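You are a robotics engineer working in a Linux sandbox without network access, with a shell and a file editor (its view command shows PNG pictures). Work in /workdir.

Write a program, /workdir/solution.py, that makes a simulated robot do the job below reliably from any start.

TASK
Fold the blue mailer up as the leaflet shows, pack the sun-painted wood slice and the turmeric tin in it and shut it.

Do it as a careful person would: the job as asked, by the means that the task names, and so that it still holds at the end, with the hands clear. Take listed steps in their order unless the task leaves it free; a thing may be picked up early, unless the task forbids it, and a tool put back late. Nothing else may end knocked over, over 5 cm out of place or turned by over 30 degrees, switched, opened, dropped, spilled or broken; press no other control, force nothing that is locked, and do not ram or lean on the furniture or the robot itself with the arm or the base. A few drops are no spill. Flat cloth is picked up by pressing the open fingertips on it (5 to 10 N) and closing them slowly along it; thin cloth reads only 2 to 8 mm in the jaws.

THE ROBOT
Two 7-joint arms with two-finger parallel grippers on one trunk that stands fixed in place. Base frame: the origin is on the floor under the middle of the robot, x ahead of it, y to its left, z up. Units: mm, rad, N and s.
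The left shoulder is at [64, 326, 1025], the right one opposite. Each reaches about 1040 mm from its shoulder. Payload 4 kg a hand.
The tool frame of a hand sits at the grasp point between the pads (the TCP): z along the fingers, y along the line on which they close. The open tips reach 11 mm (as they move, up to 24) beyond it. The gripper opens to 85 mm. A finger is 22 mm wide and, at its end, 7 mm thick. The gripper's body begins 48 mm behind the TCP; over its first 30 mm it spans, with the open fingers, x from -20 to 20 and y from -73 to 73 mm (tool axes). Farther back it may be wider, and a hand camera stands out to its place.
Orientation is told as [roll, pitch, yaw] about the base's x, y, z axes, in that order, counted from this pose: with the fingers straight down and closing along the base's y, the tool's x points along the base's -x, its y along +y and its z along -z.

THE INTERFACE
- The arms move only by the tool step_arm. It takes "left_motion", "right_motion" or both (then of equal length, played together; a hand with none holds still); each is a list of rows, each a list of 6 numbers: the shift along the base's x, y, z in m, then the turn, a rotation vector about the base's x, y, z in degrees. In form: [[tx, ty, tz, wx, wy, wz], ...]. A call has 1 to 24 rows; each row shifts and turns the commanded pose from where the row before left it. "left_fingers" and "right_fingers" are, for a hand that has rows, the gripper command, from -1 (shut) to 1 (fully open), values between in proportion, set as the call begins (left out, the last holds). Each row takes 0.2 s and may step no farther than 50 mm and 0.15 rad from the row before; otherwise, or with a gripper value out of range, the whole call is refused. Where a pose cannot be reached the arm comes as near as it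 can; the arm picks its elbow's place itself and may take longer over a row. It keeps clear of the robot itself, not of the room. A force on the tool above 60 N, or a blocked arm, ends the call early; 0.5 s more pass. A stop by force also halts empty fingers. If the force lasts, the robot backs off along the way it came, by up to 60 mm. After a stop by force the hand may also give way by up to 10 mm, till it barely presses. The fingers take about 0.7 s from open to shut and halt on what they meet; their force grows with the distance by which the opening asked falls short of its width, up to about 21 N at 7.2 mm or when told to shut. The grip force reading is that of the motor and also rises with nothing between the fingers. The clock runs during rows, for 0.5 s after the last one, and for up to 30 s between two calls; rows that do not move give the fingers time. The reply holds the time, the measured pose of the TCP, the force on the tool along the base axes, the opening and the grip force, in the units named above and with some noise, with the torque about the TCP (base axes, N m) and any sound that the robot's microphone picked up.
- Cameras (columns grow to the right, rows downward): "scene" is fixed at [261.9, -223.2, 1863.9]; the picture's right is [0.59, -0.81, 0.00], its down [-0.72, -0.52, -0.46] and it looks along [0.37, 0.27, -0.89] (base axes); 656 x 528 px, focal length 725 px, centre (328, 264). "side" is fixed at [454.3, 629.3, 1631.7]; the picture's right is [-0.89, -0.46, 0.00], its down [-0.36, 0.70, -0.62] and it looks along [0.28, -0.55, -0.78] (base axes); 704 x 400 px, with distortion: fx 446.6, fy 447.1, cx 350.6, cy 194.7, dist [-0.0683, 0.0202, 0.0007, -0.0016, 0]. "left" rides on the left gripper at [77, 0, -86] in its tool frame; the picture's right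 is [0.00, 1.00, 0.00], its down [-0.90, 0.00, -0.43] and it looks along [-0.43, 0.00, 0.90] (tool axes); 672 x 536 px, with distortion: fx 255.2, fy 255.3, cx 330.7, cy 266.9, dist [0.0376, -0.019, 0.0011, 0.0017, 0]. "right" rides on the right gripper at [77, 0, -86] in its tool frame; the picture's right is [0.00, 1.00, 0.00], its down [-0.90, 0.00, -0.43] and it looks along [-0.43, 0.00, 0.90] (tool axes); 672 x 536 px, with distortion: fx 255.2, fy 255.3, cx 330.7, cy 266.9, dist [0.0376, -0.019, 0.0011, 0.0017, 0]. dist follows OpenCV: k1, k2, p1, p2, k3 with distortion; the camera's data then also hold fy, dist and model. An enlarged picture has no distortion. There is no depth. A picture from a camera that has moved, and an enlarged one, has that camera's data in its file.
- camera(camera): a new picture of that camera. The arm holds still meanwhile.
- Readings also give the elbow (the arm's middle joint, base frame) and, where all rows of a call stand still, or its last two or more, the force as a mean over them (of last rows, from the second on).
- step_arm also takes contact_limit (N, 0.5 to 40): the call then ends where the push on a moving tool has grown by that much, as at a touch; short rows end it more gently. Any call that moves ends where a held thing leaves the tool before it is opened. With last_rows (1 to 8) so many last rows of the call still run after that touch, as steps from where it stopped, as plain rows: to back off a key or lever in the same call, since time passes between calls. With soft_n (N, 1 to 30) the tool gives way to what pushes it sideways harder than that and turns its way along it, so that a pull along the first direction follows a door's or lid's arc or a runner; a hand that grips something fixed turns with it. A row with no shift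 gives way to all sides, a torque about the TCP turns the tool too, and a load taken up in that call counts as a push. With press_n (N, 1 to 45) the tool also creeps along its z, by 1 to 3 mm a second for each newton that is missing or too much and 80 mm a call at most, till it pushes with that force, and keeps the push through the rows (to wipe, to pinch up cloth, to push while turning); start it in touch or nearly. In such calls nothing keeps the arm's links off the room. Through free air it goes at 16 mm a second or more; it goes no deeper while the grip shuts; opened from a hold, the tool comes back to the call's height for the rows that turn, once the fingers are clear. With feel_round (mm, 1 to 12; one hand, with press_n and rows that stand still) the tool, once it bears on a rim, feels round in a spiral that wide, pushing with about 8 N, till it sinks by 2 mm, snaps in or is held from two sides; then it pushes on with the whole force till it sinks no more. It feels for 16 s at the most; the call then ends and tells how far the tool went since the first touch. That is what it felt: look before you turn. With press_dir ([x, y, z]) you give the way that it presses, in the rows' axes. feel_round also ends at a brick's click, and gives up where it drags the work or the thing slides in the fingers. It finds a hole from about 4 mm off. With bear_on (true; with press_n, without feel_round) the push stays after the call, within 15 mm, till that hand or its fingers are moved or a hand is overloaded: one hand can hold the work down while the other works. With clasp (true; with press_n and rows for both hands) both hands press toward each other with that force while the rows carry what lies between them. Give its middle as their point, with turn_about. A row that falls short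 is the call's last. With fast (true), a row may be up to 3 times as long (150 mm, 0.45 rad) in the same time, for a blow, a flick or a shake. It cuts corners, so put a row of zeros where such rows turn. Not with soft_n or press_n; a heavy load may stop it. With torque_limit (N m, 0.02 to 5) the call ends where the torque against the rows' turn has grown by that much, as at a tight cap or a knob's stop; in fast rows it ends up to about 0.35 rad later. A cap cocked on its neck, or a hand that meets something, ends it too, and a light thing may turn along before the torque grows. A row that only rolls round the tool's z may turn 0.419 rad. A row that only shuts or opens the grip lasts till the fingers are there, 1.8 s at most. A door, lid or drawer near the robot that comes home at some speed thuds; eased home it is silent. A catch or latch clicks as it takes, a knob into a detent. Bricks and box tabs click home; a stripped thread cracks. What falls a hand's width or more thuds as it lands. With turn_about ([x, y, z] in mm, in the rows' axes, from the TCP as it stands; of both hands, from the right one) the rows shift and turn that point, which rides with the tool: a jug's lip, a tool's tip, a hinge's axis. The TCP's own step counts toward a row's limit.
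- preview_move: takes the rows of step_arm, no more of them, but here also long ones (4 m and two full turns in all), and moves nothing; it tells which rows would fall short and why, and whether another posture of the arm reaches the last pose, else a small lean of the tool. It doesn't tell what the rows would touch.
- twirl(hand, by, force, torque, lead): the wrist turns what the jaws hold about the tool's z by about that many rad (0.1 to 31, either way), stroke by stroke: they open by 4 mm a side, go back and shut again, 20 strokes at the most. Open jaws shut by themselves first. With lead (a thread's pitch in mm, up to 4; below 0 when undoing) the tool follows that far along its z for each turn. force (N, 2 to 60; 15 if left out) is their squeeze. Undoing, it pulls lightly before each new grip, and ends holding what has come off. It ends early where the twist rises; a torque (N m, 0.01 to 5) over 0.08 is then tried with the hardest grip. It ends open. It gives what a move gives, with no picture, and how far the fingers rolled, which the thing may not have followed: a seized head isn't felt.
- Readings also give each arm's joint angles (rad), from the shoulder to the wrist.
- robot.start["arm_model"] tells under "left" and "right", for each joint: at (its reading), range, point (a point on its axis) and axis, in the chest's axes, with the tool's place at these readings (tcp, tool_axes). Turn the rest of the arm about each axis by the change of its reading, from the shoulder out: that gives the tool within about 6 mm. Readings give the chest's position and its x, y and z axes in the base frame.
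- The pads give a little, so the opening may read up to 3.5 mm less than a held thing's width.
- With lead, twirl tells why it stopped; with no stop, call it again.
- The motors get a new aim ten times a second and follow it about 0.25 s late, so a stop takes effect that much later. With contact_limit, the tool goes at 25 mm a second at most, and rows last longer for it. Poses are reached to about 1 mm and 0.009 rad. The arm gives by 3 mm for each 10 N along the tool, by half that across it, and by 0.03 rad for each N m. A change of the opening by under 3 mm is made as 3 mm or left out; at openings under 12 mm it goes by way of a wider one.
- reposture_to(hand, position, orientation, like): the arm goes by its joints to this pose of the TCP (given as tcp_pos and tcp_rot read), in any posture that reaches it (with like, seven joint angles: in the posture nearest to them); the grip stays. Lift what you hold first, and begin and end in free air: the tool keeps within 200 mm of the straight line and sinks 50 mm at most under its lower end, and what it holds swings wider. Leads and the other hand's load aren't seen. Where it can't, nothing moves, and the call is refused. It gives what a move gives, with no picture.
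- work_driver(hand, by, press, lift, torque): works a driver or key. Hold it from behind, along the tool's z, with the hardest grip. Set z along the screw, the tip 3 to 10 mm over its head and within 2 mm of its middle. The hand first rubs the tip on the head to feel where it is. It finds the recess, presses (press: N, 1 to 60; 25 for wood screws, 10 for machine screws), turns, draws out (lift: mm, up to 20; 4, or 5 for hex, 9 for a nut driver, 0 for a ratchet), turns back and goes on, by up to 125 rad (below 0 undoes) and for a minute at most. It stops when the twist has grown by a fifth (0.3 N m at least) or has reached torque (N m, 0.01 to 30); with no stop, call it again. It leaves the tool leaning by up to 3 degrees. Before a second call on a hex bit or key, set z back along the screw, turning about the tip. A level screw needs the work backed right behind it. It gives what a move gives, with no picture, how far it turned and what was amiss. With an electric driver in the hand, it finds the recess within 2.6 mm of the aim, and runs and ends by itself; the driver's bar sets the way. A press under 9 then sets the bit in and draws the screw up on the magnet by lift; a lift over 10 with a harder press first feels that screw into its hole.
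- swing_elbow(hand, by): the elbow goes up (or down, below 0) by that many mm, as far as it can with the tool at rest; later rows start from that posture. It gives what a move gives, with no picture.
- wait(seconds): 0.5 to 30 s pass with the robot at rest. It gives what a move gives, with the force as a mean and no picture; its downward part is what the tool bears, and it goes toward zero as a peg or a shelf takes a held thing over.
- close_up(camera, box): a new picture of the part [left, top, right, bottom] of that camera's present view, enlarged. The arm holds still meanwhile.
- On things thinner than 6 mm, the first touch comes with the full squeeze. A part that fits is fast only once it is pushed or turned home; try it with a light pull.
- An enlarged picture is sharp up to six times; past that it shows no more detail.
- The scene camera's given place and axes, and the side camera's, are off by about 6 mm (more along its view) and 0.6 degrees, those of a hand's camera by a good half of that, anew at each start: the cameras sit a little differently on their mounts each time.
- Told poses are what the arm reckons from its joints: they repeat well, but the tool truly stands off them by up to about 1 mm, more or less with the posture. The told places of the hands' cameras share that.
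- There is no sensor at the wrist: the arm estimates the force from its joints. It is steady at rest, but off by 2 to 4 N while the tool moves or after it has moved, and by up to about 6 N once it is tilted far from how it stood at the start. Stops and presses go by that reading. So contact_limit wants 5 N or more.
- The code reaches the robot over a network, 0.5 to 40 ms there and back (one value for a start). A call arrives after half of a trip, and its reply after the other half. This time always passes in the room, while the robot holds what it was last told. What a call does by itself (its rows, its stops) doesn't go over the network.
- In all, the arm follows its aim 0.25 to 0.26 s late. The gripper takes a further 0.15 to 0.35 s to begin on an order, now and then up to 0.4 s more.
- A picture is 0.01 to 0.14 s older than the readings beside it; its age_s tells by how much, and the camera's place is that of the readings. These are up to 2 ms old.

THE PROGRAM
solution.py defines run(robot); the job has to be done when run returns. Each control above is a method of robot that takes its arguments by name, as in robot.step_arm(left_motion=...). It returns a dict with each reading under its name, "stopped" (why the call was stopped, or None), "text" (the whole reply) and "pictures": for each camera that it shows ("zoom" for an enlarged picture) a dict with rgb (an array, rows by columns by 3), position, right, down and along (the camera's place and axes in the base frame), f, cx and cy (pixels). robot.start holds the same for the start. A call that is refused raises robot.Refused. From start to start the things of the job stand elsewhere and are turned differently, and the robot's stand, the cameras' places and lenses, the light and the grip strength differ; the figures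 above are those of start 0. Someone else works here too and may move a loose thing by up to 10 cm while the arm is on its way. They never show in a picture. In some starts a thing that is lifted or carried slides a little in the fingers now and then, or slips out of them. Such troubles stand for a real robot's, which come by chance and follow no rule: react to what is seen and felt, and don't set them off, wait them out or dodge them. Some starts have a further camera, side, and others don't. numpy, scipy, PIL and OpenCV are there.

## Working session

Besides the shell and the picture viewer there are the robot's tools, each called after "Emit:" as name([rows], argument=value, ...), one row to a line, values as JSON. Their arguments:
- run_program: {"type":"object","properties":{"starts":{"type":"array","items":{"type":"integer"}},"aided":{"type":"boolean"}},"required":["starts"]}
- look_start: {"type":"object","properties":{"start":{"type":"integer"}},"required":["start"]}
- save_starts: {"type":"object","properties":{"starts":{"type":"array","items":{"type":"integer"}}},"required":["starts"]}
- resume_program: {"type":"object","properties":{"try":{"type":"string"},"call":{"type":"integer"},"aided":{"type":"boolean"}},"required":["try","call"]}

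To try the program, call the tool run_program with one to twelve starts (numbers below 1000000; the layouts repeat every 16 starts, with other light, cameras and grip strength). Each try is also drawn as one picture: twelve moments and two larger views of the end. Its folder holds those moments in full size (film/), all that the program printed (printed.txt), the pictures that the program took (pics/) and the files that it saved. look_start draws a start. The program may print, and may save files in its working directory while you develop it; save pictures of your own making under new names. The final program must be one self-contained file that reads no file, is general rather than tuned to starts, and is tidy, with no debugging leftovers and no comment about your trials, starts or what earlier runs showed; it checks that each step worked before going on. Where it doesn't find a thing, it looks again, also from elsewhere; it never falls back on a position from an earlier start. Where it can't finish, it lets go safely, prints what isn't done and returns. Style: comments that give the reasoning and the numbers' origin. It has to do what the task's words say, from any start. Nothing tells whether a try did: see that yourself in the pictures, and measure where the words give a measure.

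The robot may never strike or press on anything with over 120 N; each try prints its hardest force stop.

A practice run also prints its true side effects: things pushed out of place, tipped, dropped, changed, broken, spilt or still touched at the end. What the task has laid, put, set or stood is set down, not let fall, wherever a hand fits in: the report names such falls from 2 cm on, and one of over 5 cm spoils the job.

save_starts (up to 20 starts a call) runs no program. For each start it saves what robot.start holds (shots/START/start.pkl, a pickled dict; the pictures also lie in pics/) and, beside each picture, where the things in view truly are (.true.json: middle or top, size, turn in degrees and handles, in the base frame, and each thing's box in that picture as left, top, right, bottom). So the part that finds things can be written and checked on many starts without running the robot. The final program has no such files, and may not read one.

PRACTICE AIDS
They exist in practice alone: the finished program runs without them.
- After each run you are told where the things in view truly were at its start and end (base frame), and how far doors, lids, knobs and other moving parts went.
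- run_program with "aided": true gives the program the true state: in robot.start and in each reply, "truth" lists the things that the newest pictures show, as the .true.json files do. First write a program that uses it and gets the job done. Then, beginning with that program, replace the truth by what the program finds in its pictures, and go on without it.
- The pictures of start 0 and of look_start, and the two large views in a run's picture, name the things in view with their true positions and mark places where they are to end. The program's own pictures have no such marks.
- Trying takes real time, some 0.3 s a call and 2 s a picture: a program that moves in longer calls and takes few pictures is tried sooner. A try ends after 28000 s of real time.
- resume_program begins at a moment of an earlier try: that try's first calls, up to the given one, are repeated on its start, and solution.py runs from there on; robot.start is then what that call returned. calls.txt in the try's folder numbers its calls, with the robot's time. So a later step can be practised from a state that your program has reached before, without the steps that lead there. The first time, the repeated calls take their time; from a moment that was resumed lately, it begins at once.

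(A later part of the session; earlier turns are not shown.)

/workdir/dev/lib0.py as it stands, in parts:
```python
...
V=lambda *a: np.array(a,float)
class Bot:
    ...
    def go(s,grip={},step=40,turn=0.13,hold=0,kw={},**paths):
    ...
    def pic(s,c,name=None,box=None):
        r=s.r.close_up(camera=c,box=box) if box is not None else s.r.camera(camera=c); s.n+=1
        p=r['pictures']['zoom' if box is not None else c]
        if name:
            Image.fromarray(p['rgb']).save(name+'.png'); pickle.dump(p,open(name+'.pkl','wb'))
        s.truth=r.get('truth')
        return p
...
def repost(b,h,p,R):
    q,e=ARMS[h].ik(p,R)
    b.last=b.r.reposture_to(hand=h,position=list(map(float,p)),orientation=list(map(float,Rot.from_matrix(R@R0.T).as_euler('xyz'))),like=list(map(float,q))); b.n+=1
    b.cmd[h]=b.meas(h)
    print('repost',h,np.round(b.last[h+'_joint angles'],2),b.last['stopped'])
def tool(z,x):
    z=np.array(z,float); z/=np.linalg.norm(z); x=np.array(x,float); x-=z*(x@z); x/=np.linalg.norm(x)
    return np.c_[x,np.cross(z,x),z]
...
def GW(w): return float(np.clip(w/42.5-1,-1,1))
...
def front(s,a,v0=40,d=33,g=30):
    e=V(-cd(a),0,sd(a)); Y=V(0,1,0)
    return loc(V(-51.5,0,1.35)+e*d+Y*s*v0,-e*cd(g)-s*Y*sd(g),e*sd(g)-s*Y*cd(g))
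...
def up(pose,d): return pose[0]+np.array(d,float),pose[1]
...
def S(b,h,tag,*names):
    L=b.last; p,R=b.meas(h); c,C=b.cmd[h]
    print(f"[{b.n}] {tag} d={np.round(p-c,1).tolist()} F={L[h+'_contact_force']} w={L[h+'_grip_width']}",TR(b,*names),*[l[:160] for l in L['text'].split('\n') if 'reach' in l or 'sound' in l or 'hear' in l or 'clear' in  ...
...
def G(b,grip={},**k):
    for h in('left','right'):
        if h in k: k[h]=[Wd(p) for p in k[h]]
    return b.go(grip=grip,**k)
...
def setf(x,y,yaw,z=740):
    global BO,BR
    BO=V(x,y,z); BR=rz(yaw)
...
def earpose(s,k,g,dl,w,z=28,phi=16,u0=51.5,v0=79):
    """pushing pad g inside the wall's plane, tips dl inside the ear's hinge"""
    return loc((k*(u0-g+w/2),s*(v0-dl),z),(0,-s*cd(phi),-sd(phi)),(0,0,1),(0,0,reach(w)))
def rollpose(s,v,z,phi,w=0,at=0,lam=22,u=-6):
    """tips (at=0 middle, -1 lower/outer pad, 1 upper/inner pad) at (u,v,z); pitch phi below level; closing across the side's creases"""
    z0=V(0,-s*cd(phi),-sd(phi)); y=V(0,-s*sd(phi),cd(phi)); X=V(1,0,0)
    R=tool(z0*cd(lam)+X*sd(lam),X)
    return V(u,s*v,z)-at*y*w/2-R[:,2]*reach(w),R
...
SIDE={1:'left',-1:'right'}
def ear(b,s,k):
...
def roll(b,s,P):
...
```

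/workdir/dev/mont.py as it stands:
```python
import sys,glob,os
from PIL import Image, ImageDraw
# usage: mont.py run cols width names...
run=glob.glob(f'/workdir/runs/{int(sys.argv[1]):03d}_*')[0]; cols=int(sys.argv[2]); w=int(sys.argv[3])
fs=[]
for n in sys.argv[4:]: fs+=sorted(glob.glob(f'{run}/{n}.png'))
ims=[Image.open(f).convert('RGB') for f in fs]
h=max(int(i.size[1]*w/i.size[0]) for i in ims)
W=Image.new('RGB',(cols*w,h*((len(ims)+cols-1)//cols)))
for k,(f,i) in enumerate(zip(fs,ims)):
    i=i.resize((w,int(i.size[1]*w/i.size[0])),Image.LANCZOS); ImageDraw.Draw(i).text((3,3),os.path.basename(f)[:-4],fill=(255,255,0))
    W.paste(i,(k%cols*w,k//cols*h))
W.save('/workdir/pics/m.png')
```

Emit:
resume_program(try="022_start0", call=60, aided=true)

```text
start 0: the program ran to its end; ended at 203 s after 37 calls; force stops 0; side effects: gift box front is still touched; gift box right front ear is still touched; picture: runs/025_start0/film.png
truly, at the start (base frame, mm): blue mailer middle [622.0, 9.0, 741.0], turned -89.0 degrees; sun-painted wood slice middle [696.0, 347.0, 748.0], turned -61.0 degrees; blue mailer inside top [626.0, 9.0, 743.0], turned -89.0 degrees; turmeric tin middle [814.0, -197.0, 748.0], turned -102.0 degrees; blue mailer left inner wall middle [619.0, 186.0, 741.0], turned to -0.0 degrees (shut 90.0, open 0.0); blue mailer left front ear middle [541.0, 110.0, 741.0], turned to -0.0 degrees (shut 90.0, open 0.0); blue mailer left wall top middle [620.0, 154.0, 741.0], turned to -0.0 degrees (shut 90.0, open 0.0); blue mailer left outer wall middle [620.0, 122.0, 741.0], turned to -0.0 degrees (shut 90.0, open 0.0); blue mailer front wall middle [541.0, 7.0, 741.0], turned to 0.0 degrees (shut 90.0, open 0.0); blue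 mailer left back ear middle [700.0, 112.0, 741.0], turned to 0.0 degrees (shut 90.0, open 0.0)
truly, at the end (base frame, mm): blue mailer middle [579.0, 0.0, 742.0], turned -90.0 degrees; sun-painted wood slice middle [696.0, 347.0, 748.0], turned -61.0 degrees; blue mailer inside top [583.0, 0.0, 743.0], turned -90.0 degrees; turmeric tin middle [814.0, -197.0, 748.0], turned -102.0 degrees; blue mailer left inner wall middle [579.0, 76.0, 774.0], turned to 105.6 degrees (shut 90.0, open 0.0); blue mailer left outer wall middle [579.0, 83.0, 771.0], turned to 89.7 degrees (shut 90.0, open 0.0); blue mailer left front ear middle [550.0, 80.0, 770.0], turned to 89.5 degrees (shut 90.0, open 0.0); blue mailer left wall top middle [579.0, 80.0, 802.0], turned to 73.4 degrees (shut 90.0, open 0.0); blue mailer right front ear middle [524.0, -102.0, 770.0], turned to -9.7 degrees (shut 90.0, open 0.0); blue mailer left back ear middle [612.0, 80.0, 772.0], turned to 89.5 degrees (shut 90.0, open 0.0); blue mailer front wall middle [528.0, 0.0, 771.0], turned to 90.0 degrees (shut 90.0, open 0.0); blue mailer right outer wall middle [580.0, -113.0, 742.0], turned to 0.7 degrees (shut 90.0, open 0.0); blue mailer left lid wing middle [643.0, 94.0, 850.0], turned to 0.5 degrees (shut 90.0, open 0.0); blue mailer back wall middle [634.0, 0.0, 771.0], turned to 83.4 degrees (shut 90.0, open 0.0); blue mailer right wall top middle [580.0, -146.0, 742.0], turned to 0.2 degrees (shut 90.0, open 0.0); blue mailer right back ear middle [638.0, -102.0, 769.0], turned to -9.5 degrees (shut 90.0, open 0.0)
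truly, parts that move: blue mailer left inner wall turns from 90 (shut) to 0 (open) degrees: -0 at the start, -0 to 109 on the way, 105.6 at the end; blue mailer left front ear turns from 90 (shut) to 0 (open) degrees: -0 at the start, -10.2 to 172 on the way, 89.5 at the end; blue mailer left wall top turns from 90 (shut) to 0 (open) degrees: -0 at the start, -0.2 to 88.8 on the way, 73.4 at the end; blue mailer left outer wall turns from 90 (shut) to 0 (open) degrees: -0 at the start, -0 to 90.6 on the way, 89.7 at the end; blue mailer front wall turns from 90 (shut) to 0 (open) degrees: 0 at the start, 0 to 92.6 on the way, 90 at the end; blue mailer left back ear turns from 90 (shut) to 0 (open) degrees: 0 at the start, -13.2 to 172 on the way, 89.5 at the end; blue mailer right lid wing turns from 90 (shut) to 0 (open) degrees: 1.5 at the start, 1.3 to 1.5 on the way, 1.3 at the end; blue mailer right back ear turns from 90 (shut) to 0 (open) degrees: -9.1 at the start, -9.5 to -9.1 on the way, -9.5 at the end
5] F=[1.3, 2.0, 0.6] w=7.6 left back ear=172.0 back wall=89.1 box=[578.0, 0.0, 741.0],0.0,0
[22] rest d=[-0.2, 0.4, -0.0] F=[0.4, 1.0, -0.3] w=34.0 left back ear=91.2 back wall=81.4 box=[579.0, 0.0, 742.0],0.0,0
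[23]  t=180.9 q=[-0.7, 1.11, -0.46, 1.91, -1.31, 0.62, 1.53] d=0.4 0.1
[24] tilted d=[-0.2, 0.2, -0.2] F=[1.5, 0.8, 0.3] w=0.0 left outer wall=0.0 left wall top=-0.2 left inner wall=0.1 left back ear=None back wall=81.2 box=[579.0, -1.0, 754.0],0.0,8
[25] under d=[-0.1, -0.4, -0.3] F=[2.2, 3.6, -0.9] w=0.0 left outer wall=0.7 left wall top=-0.1 left inner wall=0.1 left back ear=None back wall=81.2 box=[579.0, -1.0, 753.0],0.0,8
[26] level d=[-0.2, 0.8, -0.8] F=[0.4, 2.0, -3.1] w=0.0 left outer wall=18.5 left wall top=7.5 left inner wall=6.5 left back ear=None back wall=81.2 box=[580.0, 0.0, 742.0],0.0,0
[27] raised d=[-0.3, 0.6, -0.4] F=[1.0, 5.2, 0.0] w=0.0 left outer wall=66.6 left wall top=3.4 left inner wall=2.1 left back ear=91.2 back wall=81.1 box=[579.0, 0.0, 742.0],0.0,0
[28] open d=[-0.2, 1.3, -0.5] F=[0.7, 3.1, -1.0] w=49.7 left outer wall=79.5 left wall top=2.9 left inner wall=1.6 left back ear=91.2 back wall=81.1 box=[580.0, 0.0, 742.0],0.0,0
[29] up d=[0.7, 2.5, -0.5] F=[1.9, 7.6, -0.3] w=51.6 left outer wall=90.6 left wall top=35.1 left inner wall=10.5 left back ear=91.2 back wall=81.1 box=[580.0, -2.0, 742.0],0.0,0
[30] 60 d=[0.1, 1.3, 0.1] F=[0.7, 4.8, 2.6] w=50.8 left outer wall=90.5 left wall top=74.4 left inner wall=13.7 left back ear=90.7 back wall=81.4 box=[580.0, -1.0, 742.0],0.0,0
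[31] 90 d=[-0.3, 0.8, 0.8] F=[-0.5, 4.7, 2.4] w=50.5 left outer wall=90.4 left wall top=81.2 left inner wall=36.9 left back ear=90.2 back wall=82.2 box=[580.0, -1.0, 741.0],0.0,0
[31]  t=195.7 q=[0.49, 0.74, -0.17, 1.74, -2.34, -0.46, 1.85] d=1.2 0.1
[32] 36 d=[0.2, 1.0, -0.7] F=[0.3, 0.1, 0.7] w=37.3 left outer wall=89.9 left wall top=85.4 left inner wall=55.0 left back ear=89.5 back wall=82.9 box=[580.0, 0.0, 742.0],0.0,0
[33] 24 d=[0.4, 1.1, 0.1] F=[1.3, 1.1, 3.0] w=24.3 left outer wall=89.8 left wall top=88.8 left inner wall=72.7 left back ear=89.5 back wall=83.2 box=[580.0, 0.0, 742.0],0.0,0
[34] shut d=[0.3, 1.6, 0.4] F=[2.0, 1.6, 1.9] w=9.2 left outer wall=89.9 left wall top=71.1 left inner wall=109.0 left back ear=89.5 back wall=83.4 box=[580.0, 0.0, 742.0],0.0,0
[35] open d=[0.2, 0.5, -0.5] F=[0.5, 1.9, -1.1] w=25.7 left outer wall=89.7 left wall top=73.4 left inner wall=105.6 left back ear=89.5 back wall=83.4 box=[579.0, 0.0, 742.0],0.0,0
```

```bash
cd /workdir; cut -c1-230 runs/025_start0/printed.txt | sed 's/left //g; s/ wall//g' | head -14; python3 dev/mont.py 025 2 600 l1 r1
```

```text
[5] placed d=[-0.4, -0.7, -0.3] F=[-2.1, 0.2, -2.4] w=3.2 front=90.1 back=82.5 box=[579.0, 0.0, 742.0],0.0,0
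[8] 45 d=[-0.3, 0.2, -0.4] F=[0.1, 3.6, 0.5] w=0.0 front ear=46.2 front=89.9 box=[581.0, -1.0, 742.0],-1.0,0
[9] 80 d=[-0.4, 0.6, 0.5] F=[1.1, 3.1, -2.3] w=0.0 front ear=78.2 front=89.9 box=[579.0, 0.0, 742.0],0.0,0
[11] 140 d=[-0.2, 0.0, -0.0] F=[3.2, 4.8, 0.1] w=34.0 front ear=146.4 front=90.1 box=[578.0, 1.0, 742.0],0.0,0
[12] shut d=[0.3, -0.8, -0.5] F=[3.4, 1.5, 0.4] w=7.6 front ear=172.0 front=89.8 box=[579.0, 1.0, 742.0],0.0,0
[14] rest d=[0.1, -0.5, -0.0] F=[1.4, 2.1, 0.3] w=33.5 front ear=90.5 front=90.1 box=[579.0, 1.0, 742.0],0.0,0
[16] 45 d=[0.4, -0.1, 0.0] F=[4.0, 5.0, 0.2] w=0.0 back ear=50.6 back=None box=[578.0, 1.0, 742.0],1.0,1
[17] 80 d=[0.4, 0.6, 0.3] F=[0.9, 2.0, 0.3] w=0.0 back ear=80.7 back=82.1 box=[579.0, 0.0, 744.0],0.0,2
[19] 140 d=[0.0, -0.5, 0.1] F=[1.5, 3.0, -0.5] w=34.0 back ear=138.6 back=82.5 box=[579.0, 0.0, 742.0],0.0,0
[20] shut d=[0.0, 0.3, 0.5] F=[1.3, 2.0, 0.6] w=7.6 back ear=172.0 back=89.1 box=[578.0, 0.0, 741.0],0.0,0
[22] rest d=[-0.2, 0.4, -0.0] F=[0.4, 1.0, -0.3] w=34.0 back ear=91.2 back=81.4 box=[579.0, 0.0, 742.0],0.0,0
[23]  t=180.9 q=[-0.7, 1.11, -0.46, 1.91, -1.31, 0.62, 1.53] d=0.4 0.1
[24] tilted d=[-0.2, 0.2, -0.2] F=[1.5, 0.8, 0.3] w=0.0 outer=0.0 top=-0.2 inner=0.1 back ear=None back=81.2 box=[579.0, -1.0, 754.0],0.0,8
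[25] under d=[-0.1, -0.4, -0.3] F=[2.2, 3.6, -0.9] w=0.0 outer=0.7 top=-0.1 inner=0.1 back ear=None back=81.2 box=[579.0, -1.0, 753.0],0.0,8
```

View /workdir/pics/m.png

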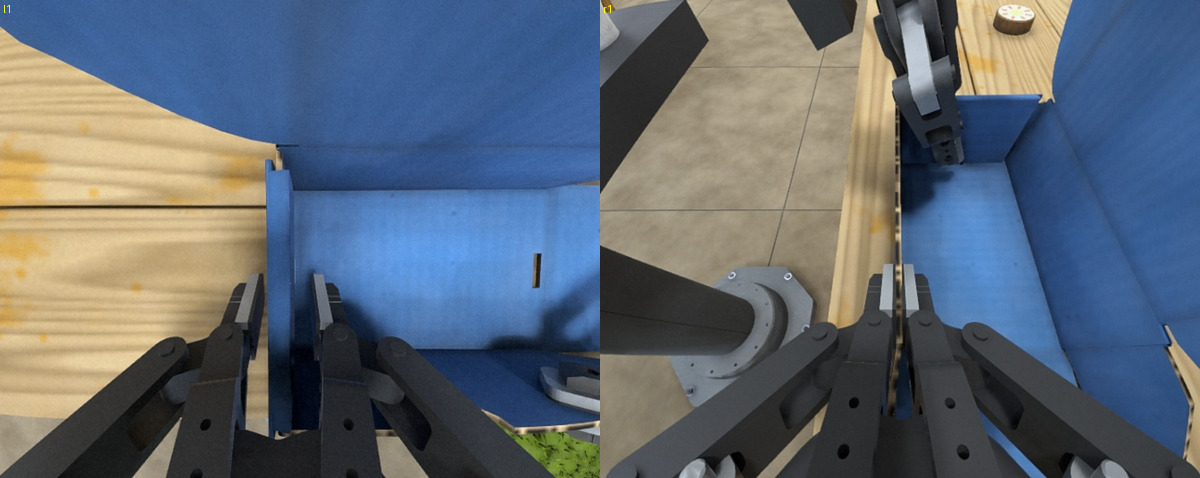

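```bash
cd /workdir; grep -n -i "click" runs/025_start0/*.txt | head; tail -6 runs/025_start0/calls.txt
```

```text
92 197.6 s step_arm
93 199.1 s step_arm
94 200.8 s step_arm
95 202.6 s step_arm
96 202.6 s camera
97 202.8 s camera
```

```bash
cd /workdir
cat > dev/e5.py <<'E'
def run(robot):
    b=Bot(robot); setf(580,0,0); s=1; h='left'; N=[h+' outer wall',h+' wall top',h+' inner wall','back wall']
    R=lambda *a,**k: rollpose(s,*a,**k)
    G(b,**{h:[R(84.5,19,90,10,-1)]},grip={h:-1},step=6,hold=4); S(b,h,'shut',*N); print(b.last['text'][:900],[k for k in b.last if 'left' not in k and 'right' not in k])
    G(b,**{h:[R(84.5,16,90,10,-1)]},step=2,hold=2); S(b,h,'down',*N)
    G(b,**{h:[R(84.5,12,90,10,-1)]},step=2,hold=2); S(b,h,'down',*N)
    G(b,**{h:[R(79.5,19,90,26)]},grip={h:GW(26)},hold=3); S(b,h,'open',*N)
    G(b,**{h:[R(79.5,80,90,26)]}); S(b,h,'out',*N)
    G(b,**{h:[R(78,72,90,0)]},grip={h:-1},hold=2)
    for z in (66,62,57):
        G(b,**{h:[R(78,z,90,0)]},step=2,hold=2); S(b,h,z,*N)
    G(b,**{h:[R(78,90,90,0)]},hold=2); S(b,h,'off',*N)
E
cat dev/lib0.py dev/e5.py > solution.py
```

```text
(no output)
```

Emit:
resume_program(try="025_start0", call=93, aided=true)

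```text
start 0: the program ran to its end; ended at 212 s after 10 calls; force stops 0; side effects: gift box front is still touched; gift box right front ear is still touched; picture: runs/026_start0/film.png
truly, at the start (base frame, mm): blue mailer middle [622.0, 9.0, 741.0], turned -89.0 degrees; sun-painted wood slice middle [696.0, 347.0, 748.0], turned -61.0 degrees; blue mailer inside top [626.0, 9.0, 743.0], turned -89.0 degrees; turmeric tin middle [814.0, -197.0, 748.0], turned -102.0 degrees; blue mailer left inner wall middle [619.0, 186.0, 741.0], turned to -0.0 degrees (shut 90.0, open 0.0); blue mailer left front ear middle [541.0, 110.0, 741.0], turned to -0.0 degrees (shut 90.0, open 0.0); blue mailer left wall top middle [620.0, 154.0, 741.0], turned to -0.0 degrees (shut 90.0, open 0.0); blue mailer left outer wall middle [620.0, 122.0, 741.0], turned to -0.0 degrees (shut 90.0, open 0.0); blue mailer front wall middle [541.0, 7.0, 741.0], turned to 0.0 degrees (shut 90.0, open 0.0); blue mailer left back ear middle [700.0, 112.0, 741.0], turned to 0.0 degrees (shut 90.0, open 0.0)
truly, at the end (base frame, mm): blue mailer middle [579.0, 0.0, 742.0], turned -90.0 degrees; sun-painted wood slice middle [696.0, 347.0, 748.0], turned -61.0 degrees; blue mailer inside top [583.0, 0.0, 743.0], turned -90.0 degrees; turmeric tin middle [814.0, -197.0, 748.0], turned -102.0 degrees; blue mailer right front ear middle [524.0, -102.0, 770.0], turned to -9.7 degrees (shut 90.0, open 0.0); blue mailer left wall top middle [579.0, 80.0, 800.0], turned to 93.8 degrees (shut 90.0, open 0.0); blue mailer front wall middle [528.0, 0.0, 771.0], turned to 90.0 degrees (shut 90.0, open 0.0); blue mailer left lid wing middle [632.0, 94.0, 851.0], turned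 to 0.5 degrees (shut 90.0, open 0.0); blue mailer left inner wall middle [579.0, 76.0, 771.0], turned to 85.5 degrees (shut 90.0, open 0.0); blue mailer left outer wall middle [579.0, 84.0, 771.0], turned to 89.5 degrees (shut 90.0, open 0.0); blue mailer left front ear middle [550.0, 80.0, 770.0], turned to 89.4 degrees (shut 90.0, open 0.0); blue mailer right outer wall middle [580.0, -113.0, 742.0], turned to 0.7 degrees (shut 90.0, open 0.0); blue mailer left back ear middle [609.0, 80.0, 770.0], turned to 89.4 degrees (shut 90.0, open 0.0); blue mailer lid middle [633.0, 0.0, 851.0], turned to 0.5 degrees (shut 90.0, open 0.0); blue mailer right wall top middle [580.0, -146.0, 742.0], turned to 0.2 degrees (shut 90.0, open 0.0); blue mailer right back ear middle [636.0, -102.0, 770.0], turned to -9.5 degrees (shut 90.0, open 0.0)
truly, parts that move: blue mailer left inner wall turns from 90 (shut) to 0 (open) degrees: -0 at the start, -0 to 110.7 on the way, 85.5 at the end; blue mailer left front ear turns from 90 (shut) to 0 (open) degrees: -0 at the start, -10.2 to 172 on the way, 89.4 at the end; blue mailer left wall top turns from 90 (shut) to 0 (open) degrees: -0 at the start, -0.2 to 93.8 on the way, 93.8 at the end; blue mailer left outer wall turns from 90 (shut) to 0 (open) degrees: -0 at the start, -0 to 90.6 on the way, 89.5 at the end; blue mailer front wall turns from 90 (shut) to 0 (open) degrees: 0 at the start, 0 to 92.6 on the way, 90 at the end; blue mailer left back ear turns from 90 (shut) to 0 (open) degrees: 0 at the start, -13.2 to 172 on the way, 89.4 at the end; blue mailer right lid wing turns from 90 (shut) to 0 (open) degrees: 1.5 at the start, 1.3 to 1.5 on the way, 1.3 at the end; blue mailer right back ear turns from 90 (shut) to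 0 (open) degrees: -9.1 at the start, -9.5 to -9.1 on the way, -9.5 at the end
[1] shut d=[0.2, 1.3, 0.8] F=[0.7, 2.3, 2.1] w=9.2 left outer wall=90.1 left wall top=69.3 left inner wall=110.7 back wall=83.3 box=[579.0, 0.0, 742.0],0.0,0
clock: 200.6
left_tcp_pos: [565.2, 80.8, 782.0]
left_tcp_rot: [-0.005, 0.382, -3.14]
left_contact_force: [0.7, 2.3, 2.1]
left_mean force: [0.54, 0.35, 2.13]
left_moment: [-0.34, 0.12, -0.03]
left_grip_width: 9.2
left_grip_force: 20.9
left_joint angles: [0.489, 0.764, -0.122, 1.792, -2.283, -0.387, 1.803]
left_elbow: [319.0, 197.9, 1328.9]
right_tcp_pos: [528.1, -65.1, 793.8]
right_tcp_rot: [0.002, 0.909, -1.571]
right_contact_force: [-3.6, 0.0, -1.7]
right_mean force: [-3.3, 1.68, -1.58]
right_moment: [0.33, -0.05, -0.4]
right_grip_width: 2.7
right_grip_force: 16.1
right_joint angles: [-0.506, 1.229, -0.935, 1.759, -0.119, 0.415, 1.731]
right_elbow: [400.9, -528.0, 1171.0]
left joints allow a turn about the tool's z of: [1.571, -5.411]
chest position: [-0.1, -0.0, 1024.8]
chest axes: [[1.0, 0.0, 0.0001], [0.0, 1.0, 0.0], [-0.0001, 0.0, 1.0]] ['stopped', 'text', 'clock', 'chest position', 'chest axes', 'truth', 'pictures']
[2] down d=[0.2, 1.3, 3.8] F=[-1.2, 2.7, 7.1] w=9.2 left outer wall=90.2 left wall top=69.4 left inner wall=110.7 back wall=83.3 box=[579.0, -1.0, 742.0],0.0,0
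[3] down d=[0.3, 1.1, 7.7] F=[-3.4, 3.9, 13.7] w=9.2 left outer wall=90.3 left wall top=69.4 left inner wall=110.6 back wall=83.3 box=[579.0, -1.0, 742.0],0.0,0
[4] open d=[-0.3, -0.3, -0.9] F=[1.3, 3.3, 0.6] w=26.5 left outer wall=89.8 left wall top=70.9 left inner wall=108.0 back wall=83.3 box=[579.0, 0.0, 742.0],0.0,0
[5] out d=[-0.2, 0.3, -0.3] F=[1.0, 1.7, -1.7] w=26.5 left outer wall=89.8 left wall top=71.2 left inner wall=107.8 back wall=None box=[579.0, 0.0, 742.0],0.0,0
[7] 66 d=[0.2, -0.4, 0.1] F=[-0.1, 1.1, 3.8] w=0.0 left outer wall=89.6 left wall top=78.3 left inner wall=100.8 back wall=83.3 box=[579.0, 0.0, 742.0],0.0,0
[8] 62 d=[0.6, -0.9, 3.6] F=[1.0, 2.0, 8.3] w=0.0 left outer wall=90.3 left wall top=81.0 left inner wall=98.2 back wall=88.5 box=[579.0, 0.0, 742.0],0.0,0 heard: click
[9] 57 d=[0.8, -1.4, 7.3] F=[-1.4, 2.5, 15.0] w=0.0 left outer wall=90.4 left wall top=93.8 left inner wall=85.4 back wall=88.5 box=[579.0, 0.0, 742.0],0.0,0
[10] off d=[-0.3, -0.4, -0.5] F=[0.9, 2.0, -0.5] w=0.0 left outer wall=89.5 left wall top=93.8 left inner wall=85.5 back wall=None box=[579.0, 0.0, 742.0],0.0,0
```

```bash
cd /workdir
cat >> dev/lib0.py <<'E'
def seat(b,s):
    h=SIDE[s]; N=[h+' outer wall',h+' wall top',h+' inner wall','back wall']; R=lambda *a,**k: rollpose(s,*a,**k)
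    G(b,**{h:[R(79.5,80,90,26)]})
    G(b,**{h:[R(78,73,90,0)]},grip={h:-1},hold=2)
    G(b,**{h:[R(78,59,90,0)]},step=3,hold=2); S(b,h,'seat',*N)
    G(b,**{h:[R(78,90,90,0)]},hold=1); S(b,h,'off',*N)
HOLD=lambda s,a=90: front(s,a,25,46,45)
def hold(b,s,a=90):
    h=SIDE[s]
    G(b,**{h:[up(HOLD(s,a),(0,s*60,110)),up(HOLD(s,a),(0,0,45))]},grip={h:GW(30)}); G(b,**{h:[HOLD(s,a)]},step=10); G(b,**{h:[HOLD(s,a)]},grip={h:-1},hold=3); S(b,h,'hold','front wall')
def letgo(b,s,P):
    h=SIDE[s]
    G(b,**{h:[P]},grip={h:GW(30)},hold=3); G(b,**{h:[up(P,(0,0,45)),up(P,(0,s*130,90))]})
E
cat > dev/e6.py <<'E'
def run(robot):
    b=Bot(robot); setf(580,0,0)
    G(b,left=[up(rollpose(1,78,90,90),(0,100,50))])
    letgo(b,-1,front(-1,90,45,38,52))
    hold(b,1)
    G(b,right=[earpose(-1,-1,-32,-120,34,z=80,phi=30)])
    ear(b,-1,-1); ear(b,-1,1)
    roll(b,-1,HOLD(1)); seat(b,-1)
    G(b,right=[up(rollpose(-1,78,90,90),(0,-100,50))]); letgo(b,1,HOLD(1))
    b.pic('right','r1'); b.pic('left','l1'); b.pic('scene','s1')
E
cat dev/lib0.py dev/e6.py > solution.py
```

```text
(no output)
```

Emit:
resume_program(try="026_start0", call=103, aided=true)

```text
start 0: the program crashed; ended at 221 s after 4 calls; force stops 0; side effects: none; picture: runs/027_start0/film.png
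truly, at the start (base frame, mm): blue mailer middle [622.0, 9.0, 741.0], turned -89.0 degrees; sun-painted wood slice middle [696.0, 347.0, 748.0], turned -61.0 degrees; blue mailer inside top [626.0, 9.0, 743.0], turned -89.0 degrees; turmeric tin middle [814.0, -197.0, 748.0], turned -102.0 degrees; blue mailer left inner wall middle [619.0, 186.0, 741.0], turned to -0.0 degrees (shut 90.0, open 0.0); blue mailer left front ear middle [541.0, 110.0, 741.0], turned to -0.0 degrees (shut 90.0, open 0.0); blue mailer left wall top middle [620.0, 154.0, 741.0], turned to -0.0 degrees (shut 90.0, open 0.0); blue mailer left outer wall middle [620.0, 122.0, 741.0], turned to -0.0 degrees (shut 90.0, open 0.0); blue mailer front wall middle [541.0, 7.0, 741.0], turned to 0.0 degrees (shut 90.0, open 0.0); blue mailer left back ear middle [700.0, 112.0, 741.0], turned to 0.0 degrees (shut 90.0, open 0.0)
truly, at the end (base frame, mm): blue mailer middle [579.0, 0.0, 741.0], turned -90.0 degrees; sun-painted wood slice middle [696.0, 347.0, 748.0], turned -61.0 degrees; blue mailer inside top [583.0, 0.0, 743.0], turned -90.0 degrees; turmeric tin middle [814.0, -197.0, 748.0], turned -102.0 degrees; blue mailer left lid wing middle [633.0, 94.0, 851.0], turned to 0.5 degrees (shut 90.0, open 0.0); blue mailer left wall top middle [579.0, 80.0, 800.0], turned to 93.8 degrees (shut 90.0, open 0.0); blue mailer right front ear middle [524.0, -102.0, 770.0], turned to -9.9 degrees (shut 90.0, open 0.0); blue mailer left front ear middle [550.0, 80.0, 770.0], turned to 89.4 degrees (shut 90.0, open 0.0); blue mailer right lid wing middle [633.0, -93.0, 851.0], turned to 1.3 degrees (shut 90.0, open 0.0); blue mailer right inner wall middle [580.0, -178.0, 743.0], turned to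 0.1 degrees (shut 90.0, open 0.0); blue mailer left outer wall middle [579.0, 84.0, 771.0], turned to 89.5 degrees (shut 90.0, open 0.0); blue mailer left inner wall middle [579.0, 77.0, 771.0], turned to 85.5 degrees (shut 90.0, open 0.0); blue mailer tuck flap middle [635.0, 0.0, 926.0], turned to -0.0 degrees (shut 90.0, open 0.0); blue mailer right wall top middle [580.0, -146.0, 742.0], turned to 0.2 degrees (shut 90.0, open 0.0); blue mailer left back ear middle [609.0, 80.0, 770.0], turned to 89.4 degrees (shut 90.0, open 0.0); blue mailer lid middle [633.0, 0.0, 850.0], turned to 0.5 degrees (shut 90.0, open 0.0)
truly, parts that move: blue mailer left inner wall turns from 90 (shut) to 0 (open) degrees: -0 at the start, -0 to 110.7 on the way, 85.5 at the end; blue mailer left front ear turns from 90 (shut) to 0 (open) degrees: -0 at the start, -0 to 90.5 on the way, 89.4 at the end; blue mailer left wall top turns from 90 (shut) to 0 (open) degrees: -0 at the start, -0 to 93.8 on the way, 93.8 at the end; blue mailer left outer wall turns from 90 (shut) to 0 (open) degrees: -0 at the start, -0 to 90.4 on the way, 89.5 at the end; blue mailer front wall turns from 90 (shut) to 0 (open) degrees: 0 at the start, 0 to 90 on the way, 90 at the end; blue mailer left back ear turns from 90 (shut) to 0 (open) degrees: 0 at the start, 0 to 90 on the way, 89.4 at the end; blue mailer right front ear turns from 90 (shut) to 0 (open) degrees: -9.6 at the start, -9.9 to -9.6 on the way, -9.9 at the end; blue mailer right outer wall turns from 90 (shut) to 0 (open) degrees: 0.7 at the start, 0.7 to 0.7 on the way, 0.7 at the end
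Traceback (most recent call last):
  File "solution.py", line 262, in run
    hold(b,1)
    ~~~~^^^^^
  File "solution.py", line 254, in hold
    G(b,**{h:[up(HOLD(s,a),(0,s*60,110)),up(HOLD(s,a),(0,0,45))]},grip={h:GW(30)}); G(b,**{h:[HOLD(s,a)]},step=10); G(b,**{h:[HOLD(s,a)]},grip={h:-1},hold=3); S(b,h,'hold','front wall')
    ~^^^^^^^^^^^^^^^^^^^^^^^^^^^^^^^^^^^^^^^^^^^^^^^^^^^^^^^^^^^^^^^^^^^^^^^^^^^^^
  File "solution.py", line 172, in G
    return b.go(grip=grip,**k)
           ~~~~^^^^^^^^^^^^^^^
  File "solution.py", line 32, in go
    if 'out of reach' in s.last['text']: raise RuntimeError([l for l in s.last['text'].split('\n') if 'reach' in l])
                                         ^^^^^^^^^^^^^^^^^^^^^^^^^^^^^^^^^^^^^^^^^^^^^^^^^^^^^^^^^^^^^^^^^^^^^^^^^^^
RuntimeError: ['left hand out of reach, approached as far as the arm can: row 11 (row 11: joint 7 at its end (1 is at the shoulder); short by 6.0 mm and 0.105 rad)']
```

```bash
cd /workdir; cut -c1-230 runs/027_start0/printed.txt | sed 's/right //g; s/ wall//g' | head -16; python3 dev/mont.py 027 3 600 l1 r1 s1; tail -1 runs/027_start0/calls.txt
```

```text
Traceback (most recent call last):
  File "solution.py", line 262, in run
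    hold(b,1)
    ~~~~^^^^^
  File "solution.py", line 254, in hold
    G(b,**{h:[up(HOLD(s,a),(0,s*60,110)),up(HOLD(s,a),(0,0,45))]},grip={h:GW(30)}); G(b,**{h:[HOLD(s,a)]},step=10); G(b,**{h:[HOLD(s,a)]},grip={h:-1},hold=3); S(b,h,'hold','front')
    ~^^^^^^^^^^^^^^^^^^^^^^^^^^^^^^^^^^^^^^^^^^^^^^^^^^^^^^^^^^^^^^^^^^^^^^^^^^^^^
  File "solution.py", line 172, in G
    return b.go(grip=grip,**k)
           ~~~~^^^^^^^^^^^^^^^
  File "solution.py", line 32, in go
    if 'out of reach' in s.last['text']: raise RuntimeError([l for l in s.last['text'].split('\n') if 'reach' in l])
107 220.5 s step_armTraceback (most recent call last):
  File "/workdir/dev/mont.py", line 8, in <module>
    h=max(int(i.size[1]*w/i.size[0]) for i in ims)
ValueError: max() iterable argument is empty
```

View /workdir/pics/m.png

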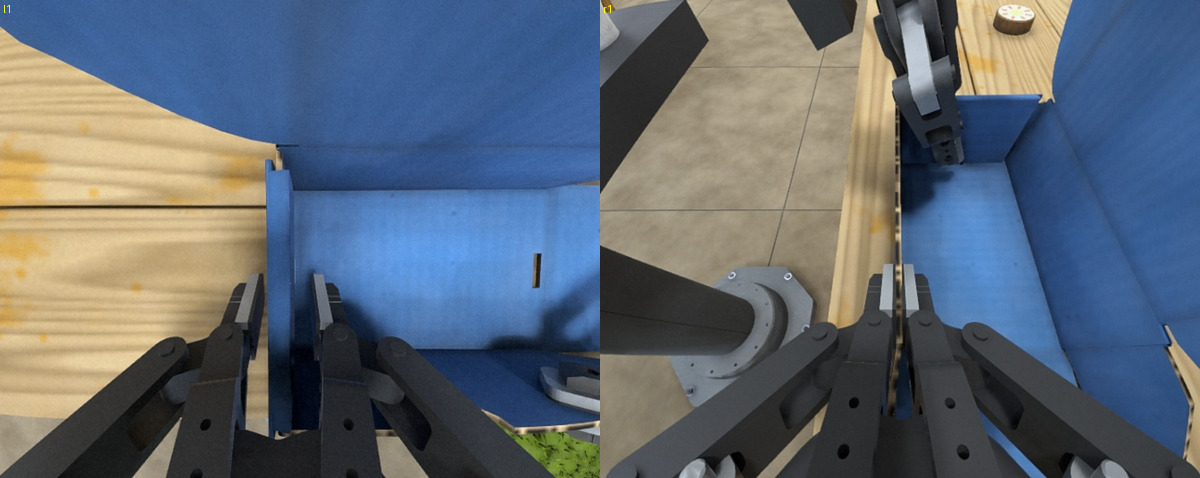

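```bash
cd /workdir; cat >> dev/lib0.py <<'E'
def home(b,h):
    s=1 if h=='left' else -1; p,R=b.cmd[h]
    q=b.last[h+'_joint angles']; T=(V(540,s*300,980),tool((0,-s*.4,-1),(0,-s,0)))
    if abs(q[4])<.8: b.go(**{h:[T]})
    else:
        b.go(**{h:[(V(p[0],s*max(s*p[1],260),max(p[2],960)),R)]}); repost(b,h,*T)
E
sed -i 's/^    hold(b,1)/    home(b,"left"); hold(b,1)/; s/letgo(b,1,HOLD(1))/letgo(b,1,HOLD(1)); home(b,"right"); home(b,"left")/' dev/e6.py
cat dev/lib0.py dev/e6.py > solution.py
```

```text
(no output)
```

Emit:
resume_program(try="026_start0", call=103, aided=true)

```text
start 0: the program ran to its end; ended at 308 s after 51 calls; force stops 0; side effects: none; picture: runs/028_start0/film.png
truly, at the start (base frame, mm): blue mailer middle [622.0, 9.0, 741.0], turned -89.0 degrees; sun-painted wood slice middle [696.0, 347.0, 748.0], turned -61.0 degrees; blue mailer inside top [626.0, 9.0, 743.0], turned -89.0 degrees; turmeric tin middle [814.0, -197.0, 748.0], turned -102.0 degrees; blue mailer left inner wall middle [619.0, 186.0, 741.0], turned to -0.0 degrees (shut 90.0, open 0.0); blue mailer left front ear middle [541.0, 110.0, 741.0], turned to -0.0 degrees (shut 90.0, open 0.0); blue mailer left wall top middle [620.0, 154.0, 741.0], turned to -0.0 degrees (shut 90.0, open 0.0); blue mailer left outer wall middle [620.0, 122.0, 741.0], turned to -0.0 degrees (shut 90.0, open 0.0); blue mailer front wall middle [541.0, 7.0, 741.0], turned to 0.0 degrees (shut 90.0, open 0.0); blue mailer left back ear middle [700.0, 112.0, 741.0], turned to 0.0 degrees (shut 90.0, open 0.0)
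truly, at the end (base frame, mm): blue mailer middle [579.0, -1.0, 741.0], turned -91.0 degrees; sun-painted wood slice middle [696.0, 347.0, 748.0], turned -61.0 degrees; blue mailer inside top [583.0, -1.0, 743.0], turned -91.0 degrees; turmeric tin middle [814.0, -197.0, 748.0], turned -102.0 degrees; blue mailer right lid wing middle [630.0, -95.0, 851.0], turned to 1.2 degrees (shut 90.0, open 0.0); blue mailer left lid wing middle [632.0, 92.0, 851.0], turned to 0.5 degrees (shut 90.0, open 0.0); blue mailer right wall top middle [578.0, -121.0, 790.0], turned to 56.0 degrees (shut 90.0, open 0.0); blue mailer right inner wall middle [578.0, -94.0, 805.0], turned to 48.7 degrees (shut 90.0, open 0.0); blue mailer left wall top middle [579.0, 80.0, 800.0], turned to 93.4 degrees (shut 90.0, open 0.0); blue mailer right outer wall middle [578.0, -103.0, 764.0], turned to 49.7 degrees (shut 90.0, open 0.0); blue mailer left outer wall middle [579.0, 83.0, 771.0], turned to 89.5 degrees (shut 90.0, open 0.0); blue mailer left front ear middle [550.0, 80.0, 770.0], turned to 89.4 degrees (shut 90.0, open 0.0); blue mailer right front ear middle [549.0, -81.0, 770.0], turned to 89.5 degrees (shut 90.0, open 0.0); blue mailer left inner wall middle [579.0, 76.0, 771.0], turned to 85.9 degrees (shut 90.0, open 0.0); blue mailer left back ear middle [609.0, 79.0, 770.0], turned to 89.4 degrees (shut 90.0, open 0.0); blue mailer right back ear middle [607.0, -81.0, 770.0], turned to 89.7 degrees (shut 90.0, open 0.0)
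truly, parts that move: blue mailer left inner wall turns from 90 (shut) to 0 (open) degrees: -0 at the start, -0 to 85.9 on the way, 85.9 at the end; blue mailer left front ear turns from 90 (shut) to 0 (open) degrees: -0 at the start, -0 to 89.4 on the way, 89.4 at the end; blue mailer left wall top turns from 90 (shut) to 0 (open) degrees: -0 at the start, -0 to 93.8 on the way, 93.4 at the end; blue mailer left outer wall turns from 90 (shut) to 0 (open) degrees: -0 at the start, -0 to 89.5 on the way, 89.5 at the end; blue mailer front wall turns from 90 (shut) to 0 (open) degrees: 0 at the start, 0 to 90.4 on the way, 90 at the end; blue mailer left back ear turns from 90 (shut) to 0 (open) degrees: 0 at the start, 0 to 89.4 on the way, 89.4 at the end; blue mailer right front ear turns from 90 (shut) to 0 (open) degrees: -9.7 at the start, -9.9 to 172 on the way, 89.5 at the end; blue mailer left lid wing turns from 90 (shut) to 0 (open) degrees: 0.5 at the start, 0.5 to 0.5 on the way, 0.5 at the end
28] under d=[0.1, -1.2, -1.3] F=[-1.8, 0.4, -1.7] w=0.0 right outer wall=0.7 right wall top=0.2 right inner wall=0.1 right back ear=None back wall=89.3 box=[578.0, 1.0, 753.0],0.0,8
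[29] level d=[-0.0, -0.4, -1.6] F=[-3.0, -0.3, -1.9] w=0.0 right outer wall=16.6 right wall top=7.6 right inner wall=6.6 right back ear=None back wall=89.3 box=[579.0, -1.0, 743.0],0.0,1
[30] raised d=[-0.5, -1.0, -0.7] F=[-3.3, -1.0, -0.9] w=0.0 right outer wall=64.7 right wall top=3.2 right inner wall=1.9 right back ear=91.9 back wall=None box=[579.0, 0.0, 742.0],0.0,0
[31] open d=[-0.7, -1.4, -0.9] F=[-3.4, -0.9, -2.4] w=49.7 right outer wall=78.1 right wall top=2.9 right inner wall=1.9 right back ear=91.9 back wall=None box=[579.0, 0.0, 742.0],0.0,1
[32] up d=[1.1, -3.1, -0.9] F=[-2.5, -3.0, -1.1] w=52.1 right outer wall=90.5 right wall top=31.8 right inner wall=10.5 right back ear=91.9 back wall=None box=[579.0, 2.0, 742.0],0.0,0
[33] 60 d=[-0.7, -1.5, -0.5] F=[-2.2, -0.9, -0.6] w=50.5 right outer wall=90.4 right wall top=80.7 right inner wall=8.2 right back ear=91.9 back wall=None box=[579.0, 0.0, 741.0],0.0,0
[34] 90 d=[-0.7, -1.5, 0.1] F=[-1.8, 1.4, -0.1] w=50.5 right outer wall=90.4 right wall top=99.4 right inner wall=19.0 right back ear=91.8 back wall=89.4 box=[579.0, 0.0, 741.0],0.0,0
[34]  t=280.8 q=[0.08, 0.95, -0.88, 1.74, -1.74, -0.9, 1.48] d=1.7 0.3
[35] 36 d=[-0.6, -0.9, -0.1] F=[-1.1, 3.0, 0.8] w=36.5 right outer wall=90.4 right wall top=99.4 right inner wall=41.0 right back ear=91.5 back wall=89.4 box=[579.0, -1.0, 742.0],0.0,0
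[36] 24 d=[0.3, 0.3, 2.9] F=[-0.7, 4.1, 5.1] w=25.7 right outer wall=90.4 right wall top=99.3 right inner wall=59.2 right back ear=91.0 back wall=None box=[579.0, 0.0, 741.0],0.0,0
[37] shut d=[-0.3, 1.8, 2.5] F=[-1.6, 6.2, 5.4] w=21.6 right outer wall=88.9 right wall top=89.6 right inner wall=74.4 right back ear=89.4 back wall=None box=[578.0, -3.0, 741.0],0.0,0
[38] open d=[-1.0, -1.2, -1.1] F=[-1.7, 2.9, -2.1] w=25.7 right outer wall=89.1 right wall top=77.0 right inner wall=93.3 right back ear=89.4 back wall=None box=[579.0, -1.0, 741.0],0.0,0
[41] seat d=[-0.4, -0.9, 6.5] F=[-3.6, -0.3, 11.9] w=0.0 right outer wall=49.6 right wall top=64.2 right inner wall=55.6 back wall=None box=[579.0, 0.0, 741.0],0.0,0
[42] off d=[-0.5, -1.5, -1.5] F=[-0.6, 0.3, -1.7] w=0.0 right outer wall=49.7 right wall top=56.0 right inner wall=48.7 back wall=None box=[579.0, -1.0, 742.0],0.0,0
repost right [-0.54  0.57 -0.6   1.48 -0.08  1.18  1.62] None
```

```bash
cd /workdir; cat > dev/e5.py <<'E'
def run(robot):
    b=Bot(robot); setf(580,0,0); s=-1; h='right'; N=[h+' outer wall',h+' wall top',h+' inner wall']
    R=lambda *a,**k: rollpose(s,*a,**k)
    G(b,**{h:[R(84.5,20,90,28,-1)]},grip={h:GW(28)},step=6,hold=2); S(b,h,28,*N)
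    G(b,**{h:[R(84.5,12,90,28,-1)]},step=6,hold=1); S(b,h,28,*N)
    G(b,**{h:[R(84.5,12,90,18,-1)]},grip={h:-1},step=6,hold=4); S(b,h,'shut',*N)
    w=b.last[h+'_grip_width']
    G(b,**{h:[R(84.5,12,85,w,-1)]},turn=.03,hold=1); S(b,h,85,*N); w=b.last[h+'_grip_width']
    G(b,**{h:[R(84.5,12,80,w,-1)]},turn=.03,hold=1); S(b,h,80,*N); w=b.last[h+'_grip_width']
    G(b,**{h:[R(84.5,12,90,w,-1)]},turn=.05,hold=1); S(b,h,90,*N)
    G(b,**{h:[R(79.5,14,90,26)]},grip={h:GW(26)},hold=3); S(b,h,'open',*N)
    seat(b,-1)
    G(b,right=[up(rollpose(-1,78,90,90),(0,-100,50))]); letgo(b,1,HOLD(1)); home(b,"right"); home(b,"left")
    b.pic('right','r1'); b.pic('left','l1'); b.pic('scene','s1')
E
cat dev/lib0.py dev/e5.py > solution.py
```

```text
(no output)
```

Emit:
resume_program(try="028_start0", call=138, aided=true)

```text
start 0: the program ran to its end; ended at 312 s after 20 calls; force stops 0; side effects: none; picture: runs/029_start0/film.png
truly, at the start (base frame, mm): blue mailer middle [622.0, 9.0, 741.0], turned -89.0 degrees; sun-painted wood slice middle [696.0, 347.0, 748.0], turned -61.0 degrees; blue mailer inside top [626.0, 9.0, 743.0], turned -89.0 degrees; turmeric tin middle [814.0, -197.0, 748.0], turned -102.0 degrees; blue mailer left inner wall middle [619.0, 186.0, 741.0], turned to -0.0 degrees (shut 90.0, open 0.0); blue mailer left front ear middle [541.0, 110.0, 741.0], turned to -0.0 degrees (shut 90.0, open 0.0); blue mailer left wall top middle [620.0, 154.0, 741.0], turned to -0.0 degrees (shut 90.0, open 0.0); blue mailer left outer wall middle [620.0, 122.0, 741.0], turned to -0.0 degrees (shut 90.0, open 0.0); blue mailer front wall middle [541.0, 7.0, 741.0], turned to 0.0 degrees (shut 90.0, open 0.0); blue mailer left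 back ear middle [700.0, 112.0, 741.0], turned to 0.0 degrees (shut 90.0, open 0.0)
truly, at the end (base frame, mm): blue mailer middle [579.0, 0.0, 741.0], turned -90.0 degrees; sun-painted wood slice middle [696.0, 347.0, 748.0], turned -61.0 degrees; blue mailer inside top [583.0, 0.0, 743.0], turned -90.0 degrees; turmeric tin middle [814.0, -197.0, 748.0], turned -102.0 degrees; blue mailer right lid wing middle [630.0, -94.0, 851.0], turned to 1.2 degrees (shut 90.0, open 0.0); blue mailer left lid wing middle [631.0, 93.0, 851.0], turned to 0.5 degrees (shut 90.0, open 0.0); blue mailer right wall top middle [578.0, -81.0, 801.0], turned to 88.5 degrees (shut 90.0, open 0.0); blue mailer left wall top middle [579.0, 80.0, 800.0], turned to 93.5 degrees (shut 90.0, open 0.0); blue mailer right outer wall middle [578.0, -84.0, 771.0], turned to 89.5 degrees (shut 90.0, open 0.0); blue mailer left outer wall middle [579.0, 83.0, 771.0], turned to 89.5 degrees (shut 90.0, open 0.0); blue mailer right front ear middle [549.0, -80.0, 770.0], turned to 89.4 degrees (shut 90.0, open 0.0); blue mailer left front ear middle [550.0, 80.0, 770.0], turned to 89.4 degrees (shut 90.0, open 0.0); blue mailer right inner wall middle [578.0, -77.0, 772.0], turned to 90.8 degrees (shut 90.0, open 0.0); blue mailer left inner wall middle [579.0, 76.0, 771.0], turned to 85.8 degrees (shut 90.0, open 0.0); blue mailer right back ear middle [607.0, -81.0, 770.0], turned to 89.4 degrees (shut 90.0, open 0.0); blue mailer left back ear middle [609.0, 80.0, 770.0], turned to 89.4 degrees (shut 90.0, open 0.0)
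truly, parts that move: blue mailer left inner wall turns from 90 (shut) to 0 (open) degrees: -0 at the start, -0 to 85.8 on the way, 85.8 at the end; blue mailer left front ear turns from 90 (shut) to 0 (open) degrees: -0 at the start, -0 to 89.4 on the way, 89.4 at the end; blue mailer left wall top turns from 90 (shut) to 0 (open) degrees: -0 at the start, -0 to 93.8 on the way, 93.5 at the end; blue mailer left outer wall turns from 90 (shut) to 0 (open) degrees: -0 at the start, -0 to 89.5 on the way, 89.5 at the end; blue mailer front wall turns from 90 (shut) to 0 (open) degrees: 0 at the start, 0 to 90.4 on the way, 90 at the end; blue mailer left back ear turns from 90 (shut) to 0 (open) degrees: 0 at the start, 0 to 89.4 on the way, 89.4 at the end; blue mailer right front ear turns from 90 (shut) to 0 (open) degrees: -9.7 at the start, -9.9 to 172 on the way, 89.4 at the end; blue mailer left lid wing turns from 90 (shut) to 0 (open) degrees: 0.5 at the start, 0.5 to 0.5 on the way, 0.5 at the end
[1] 28 d=[0.4, -0.3, -0.6] F=[0.4, 1.0, 0.7] w=28.4 right outer wall=90.4 right wall top=99.2 right inner wall=57.3 box=[579.0, -1.0, 742.0],0.0,0
[2] 28 d=[0.4, -0.2, 1.1] F=[1.3, 1.8, 2.4] w=28.9 right outer wall=90.3 right wall top=99.1 right inner wall=59.5 box=[579.0, 0.0, 741.0],0.0,0
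[3] shut d=[0.5, -3.3, 0.9] F=[-2.0, -1.8, 3.2] w=9.2 right outer wall=90.0 right wall top=71.1 right inner wall=109.0 box=[579.0, 1.0, 742.0],0.0,0
[4] 85 d=[0.2, 0.7, 0.5] F=[1.6, 3.3, 0.8] w=10.0 right outer wall=89.9 right wall top=71.2 right inner wall=108.9 box=[579.0, 0.0, 744.0],-1.0,2
[5] 80 d=[-0.0, 1.0, -0.3] F=[0.5, 5.3, 1.3] w=12.7 right outer wall=89.9 right wall top=70.6 right inner wall=109.5 box=[579.0, 0.0, 746.0],-1.0,3
[6] 90 d=[-0.0, -1.5, -0.1] F=[-1.3, 1.0, 1.8] w=9.2 right outer wall=90.1 right wall top=80.1 right inner wall=100.3 box=[579.0, 0.0, 742.0],0.0,0 heard: click
[7] open d=[-0.3, -0.1, -0.4] F=[-1.5, 2.3, -1.2] w=26.5 right outer wall=89.6 right wall top=80.2 right inner wall=99.0 box=[579.0, -1.0, 742.0],0.0,0
[10] seat d=[0.5, 0.7, 6.8] F=[-2.8, -1.3, 10.9] w=0.0 right outer wall=90.4 right wall top=88.4 right inner wall=90.8 back wall=None box=[579.0, 0.0, 742.0],0.0,0
[11] off d=[-0.3, -0.2, -0.6] F=[0.4, 0.7, -1.8] w=0.0 right outer wall=89.5 right wall top=88.5 right inner wall=90.8 back wall=None box=[579.0, 0.0, 742.0],0.0,0
repost right [-0.53  0.56 -0.57  1.48 -0.09  1.18  1.64] None
```

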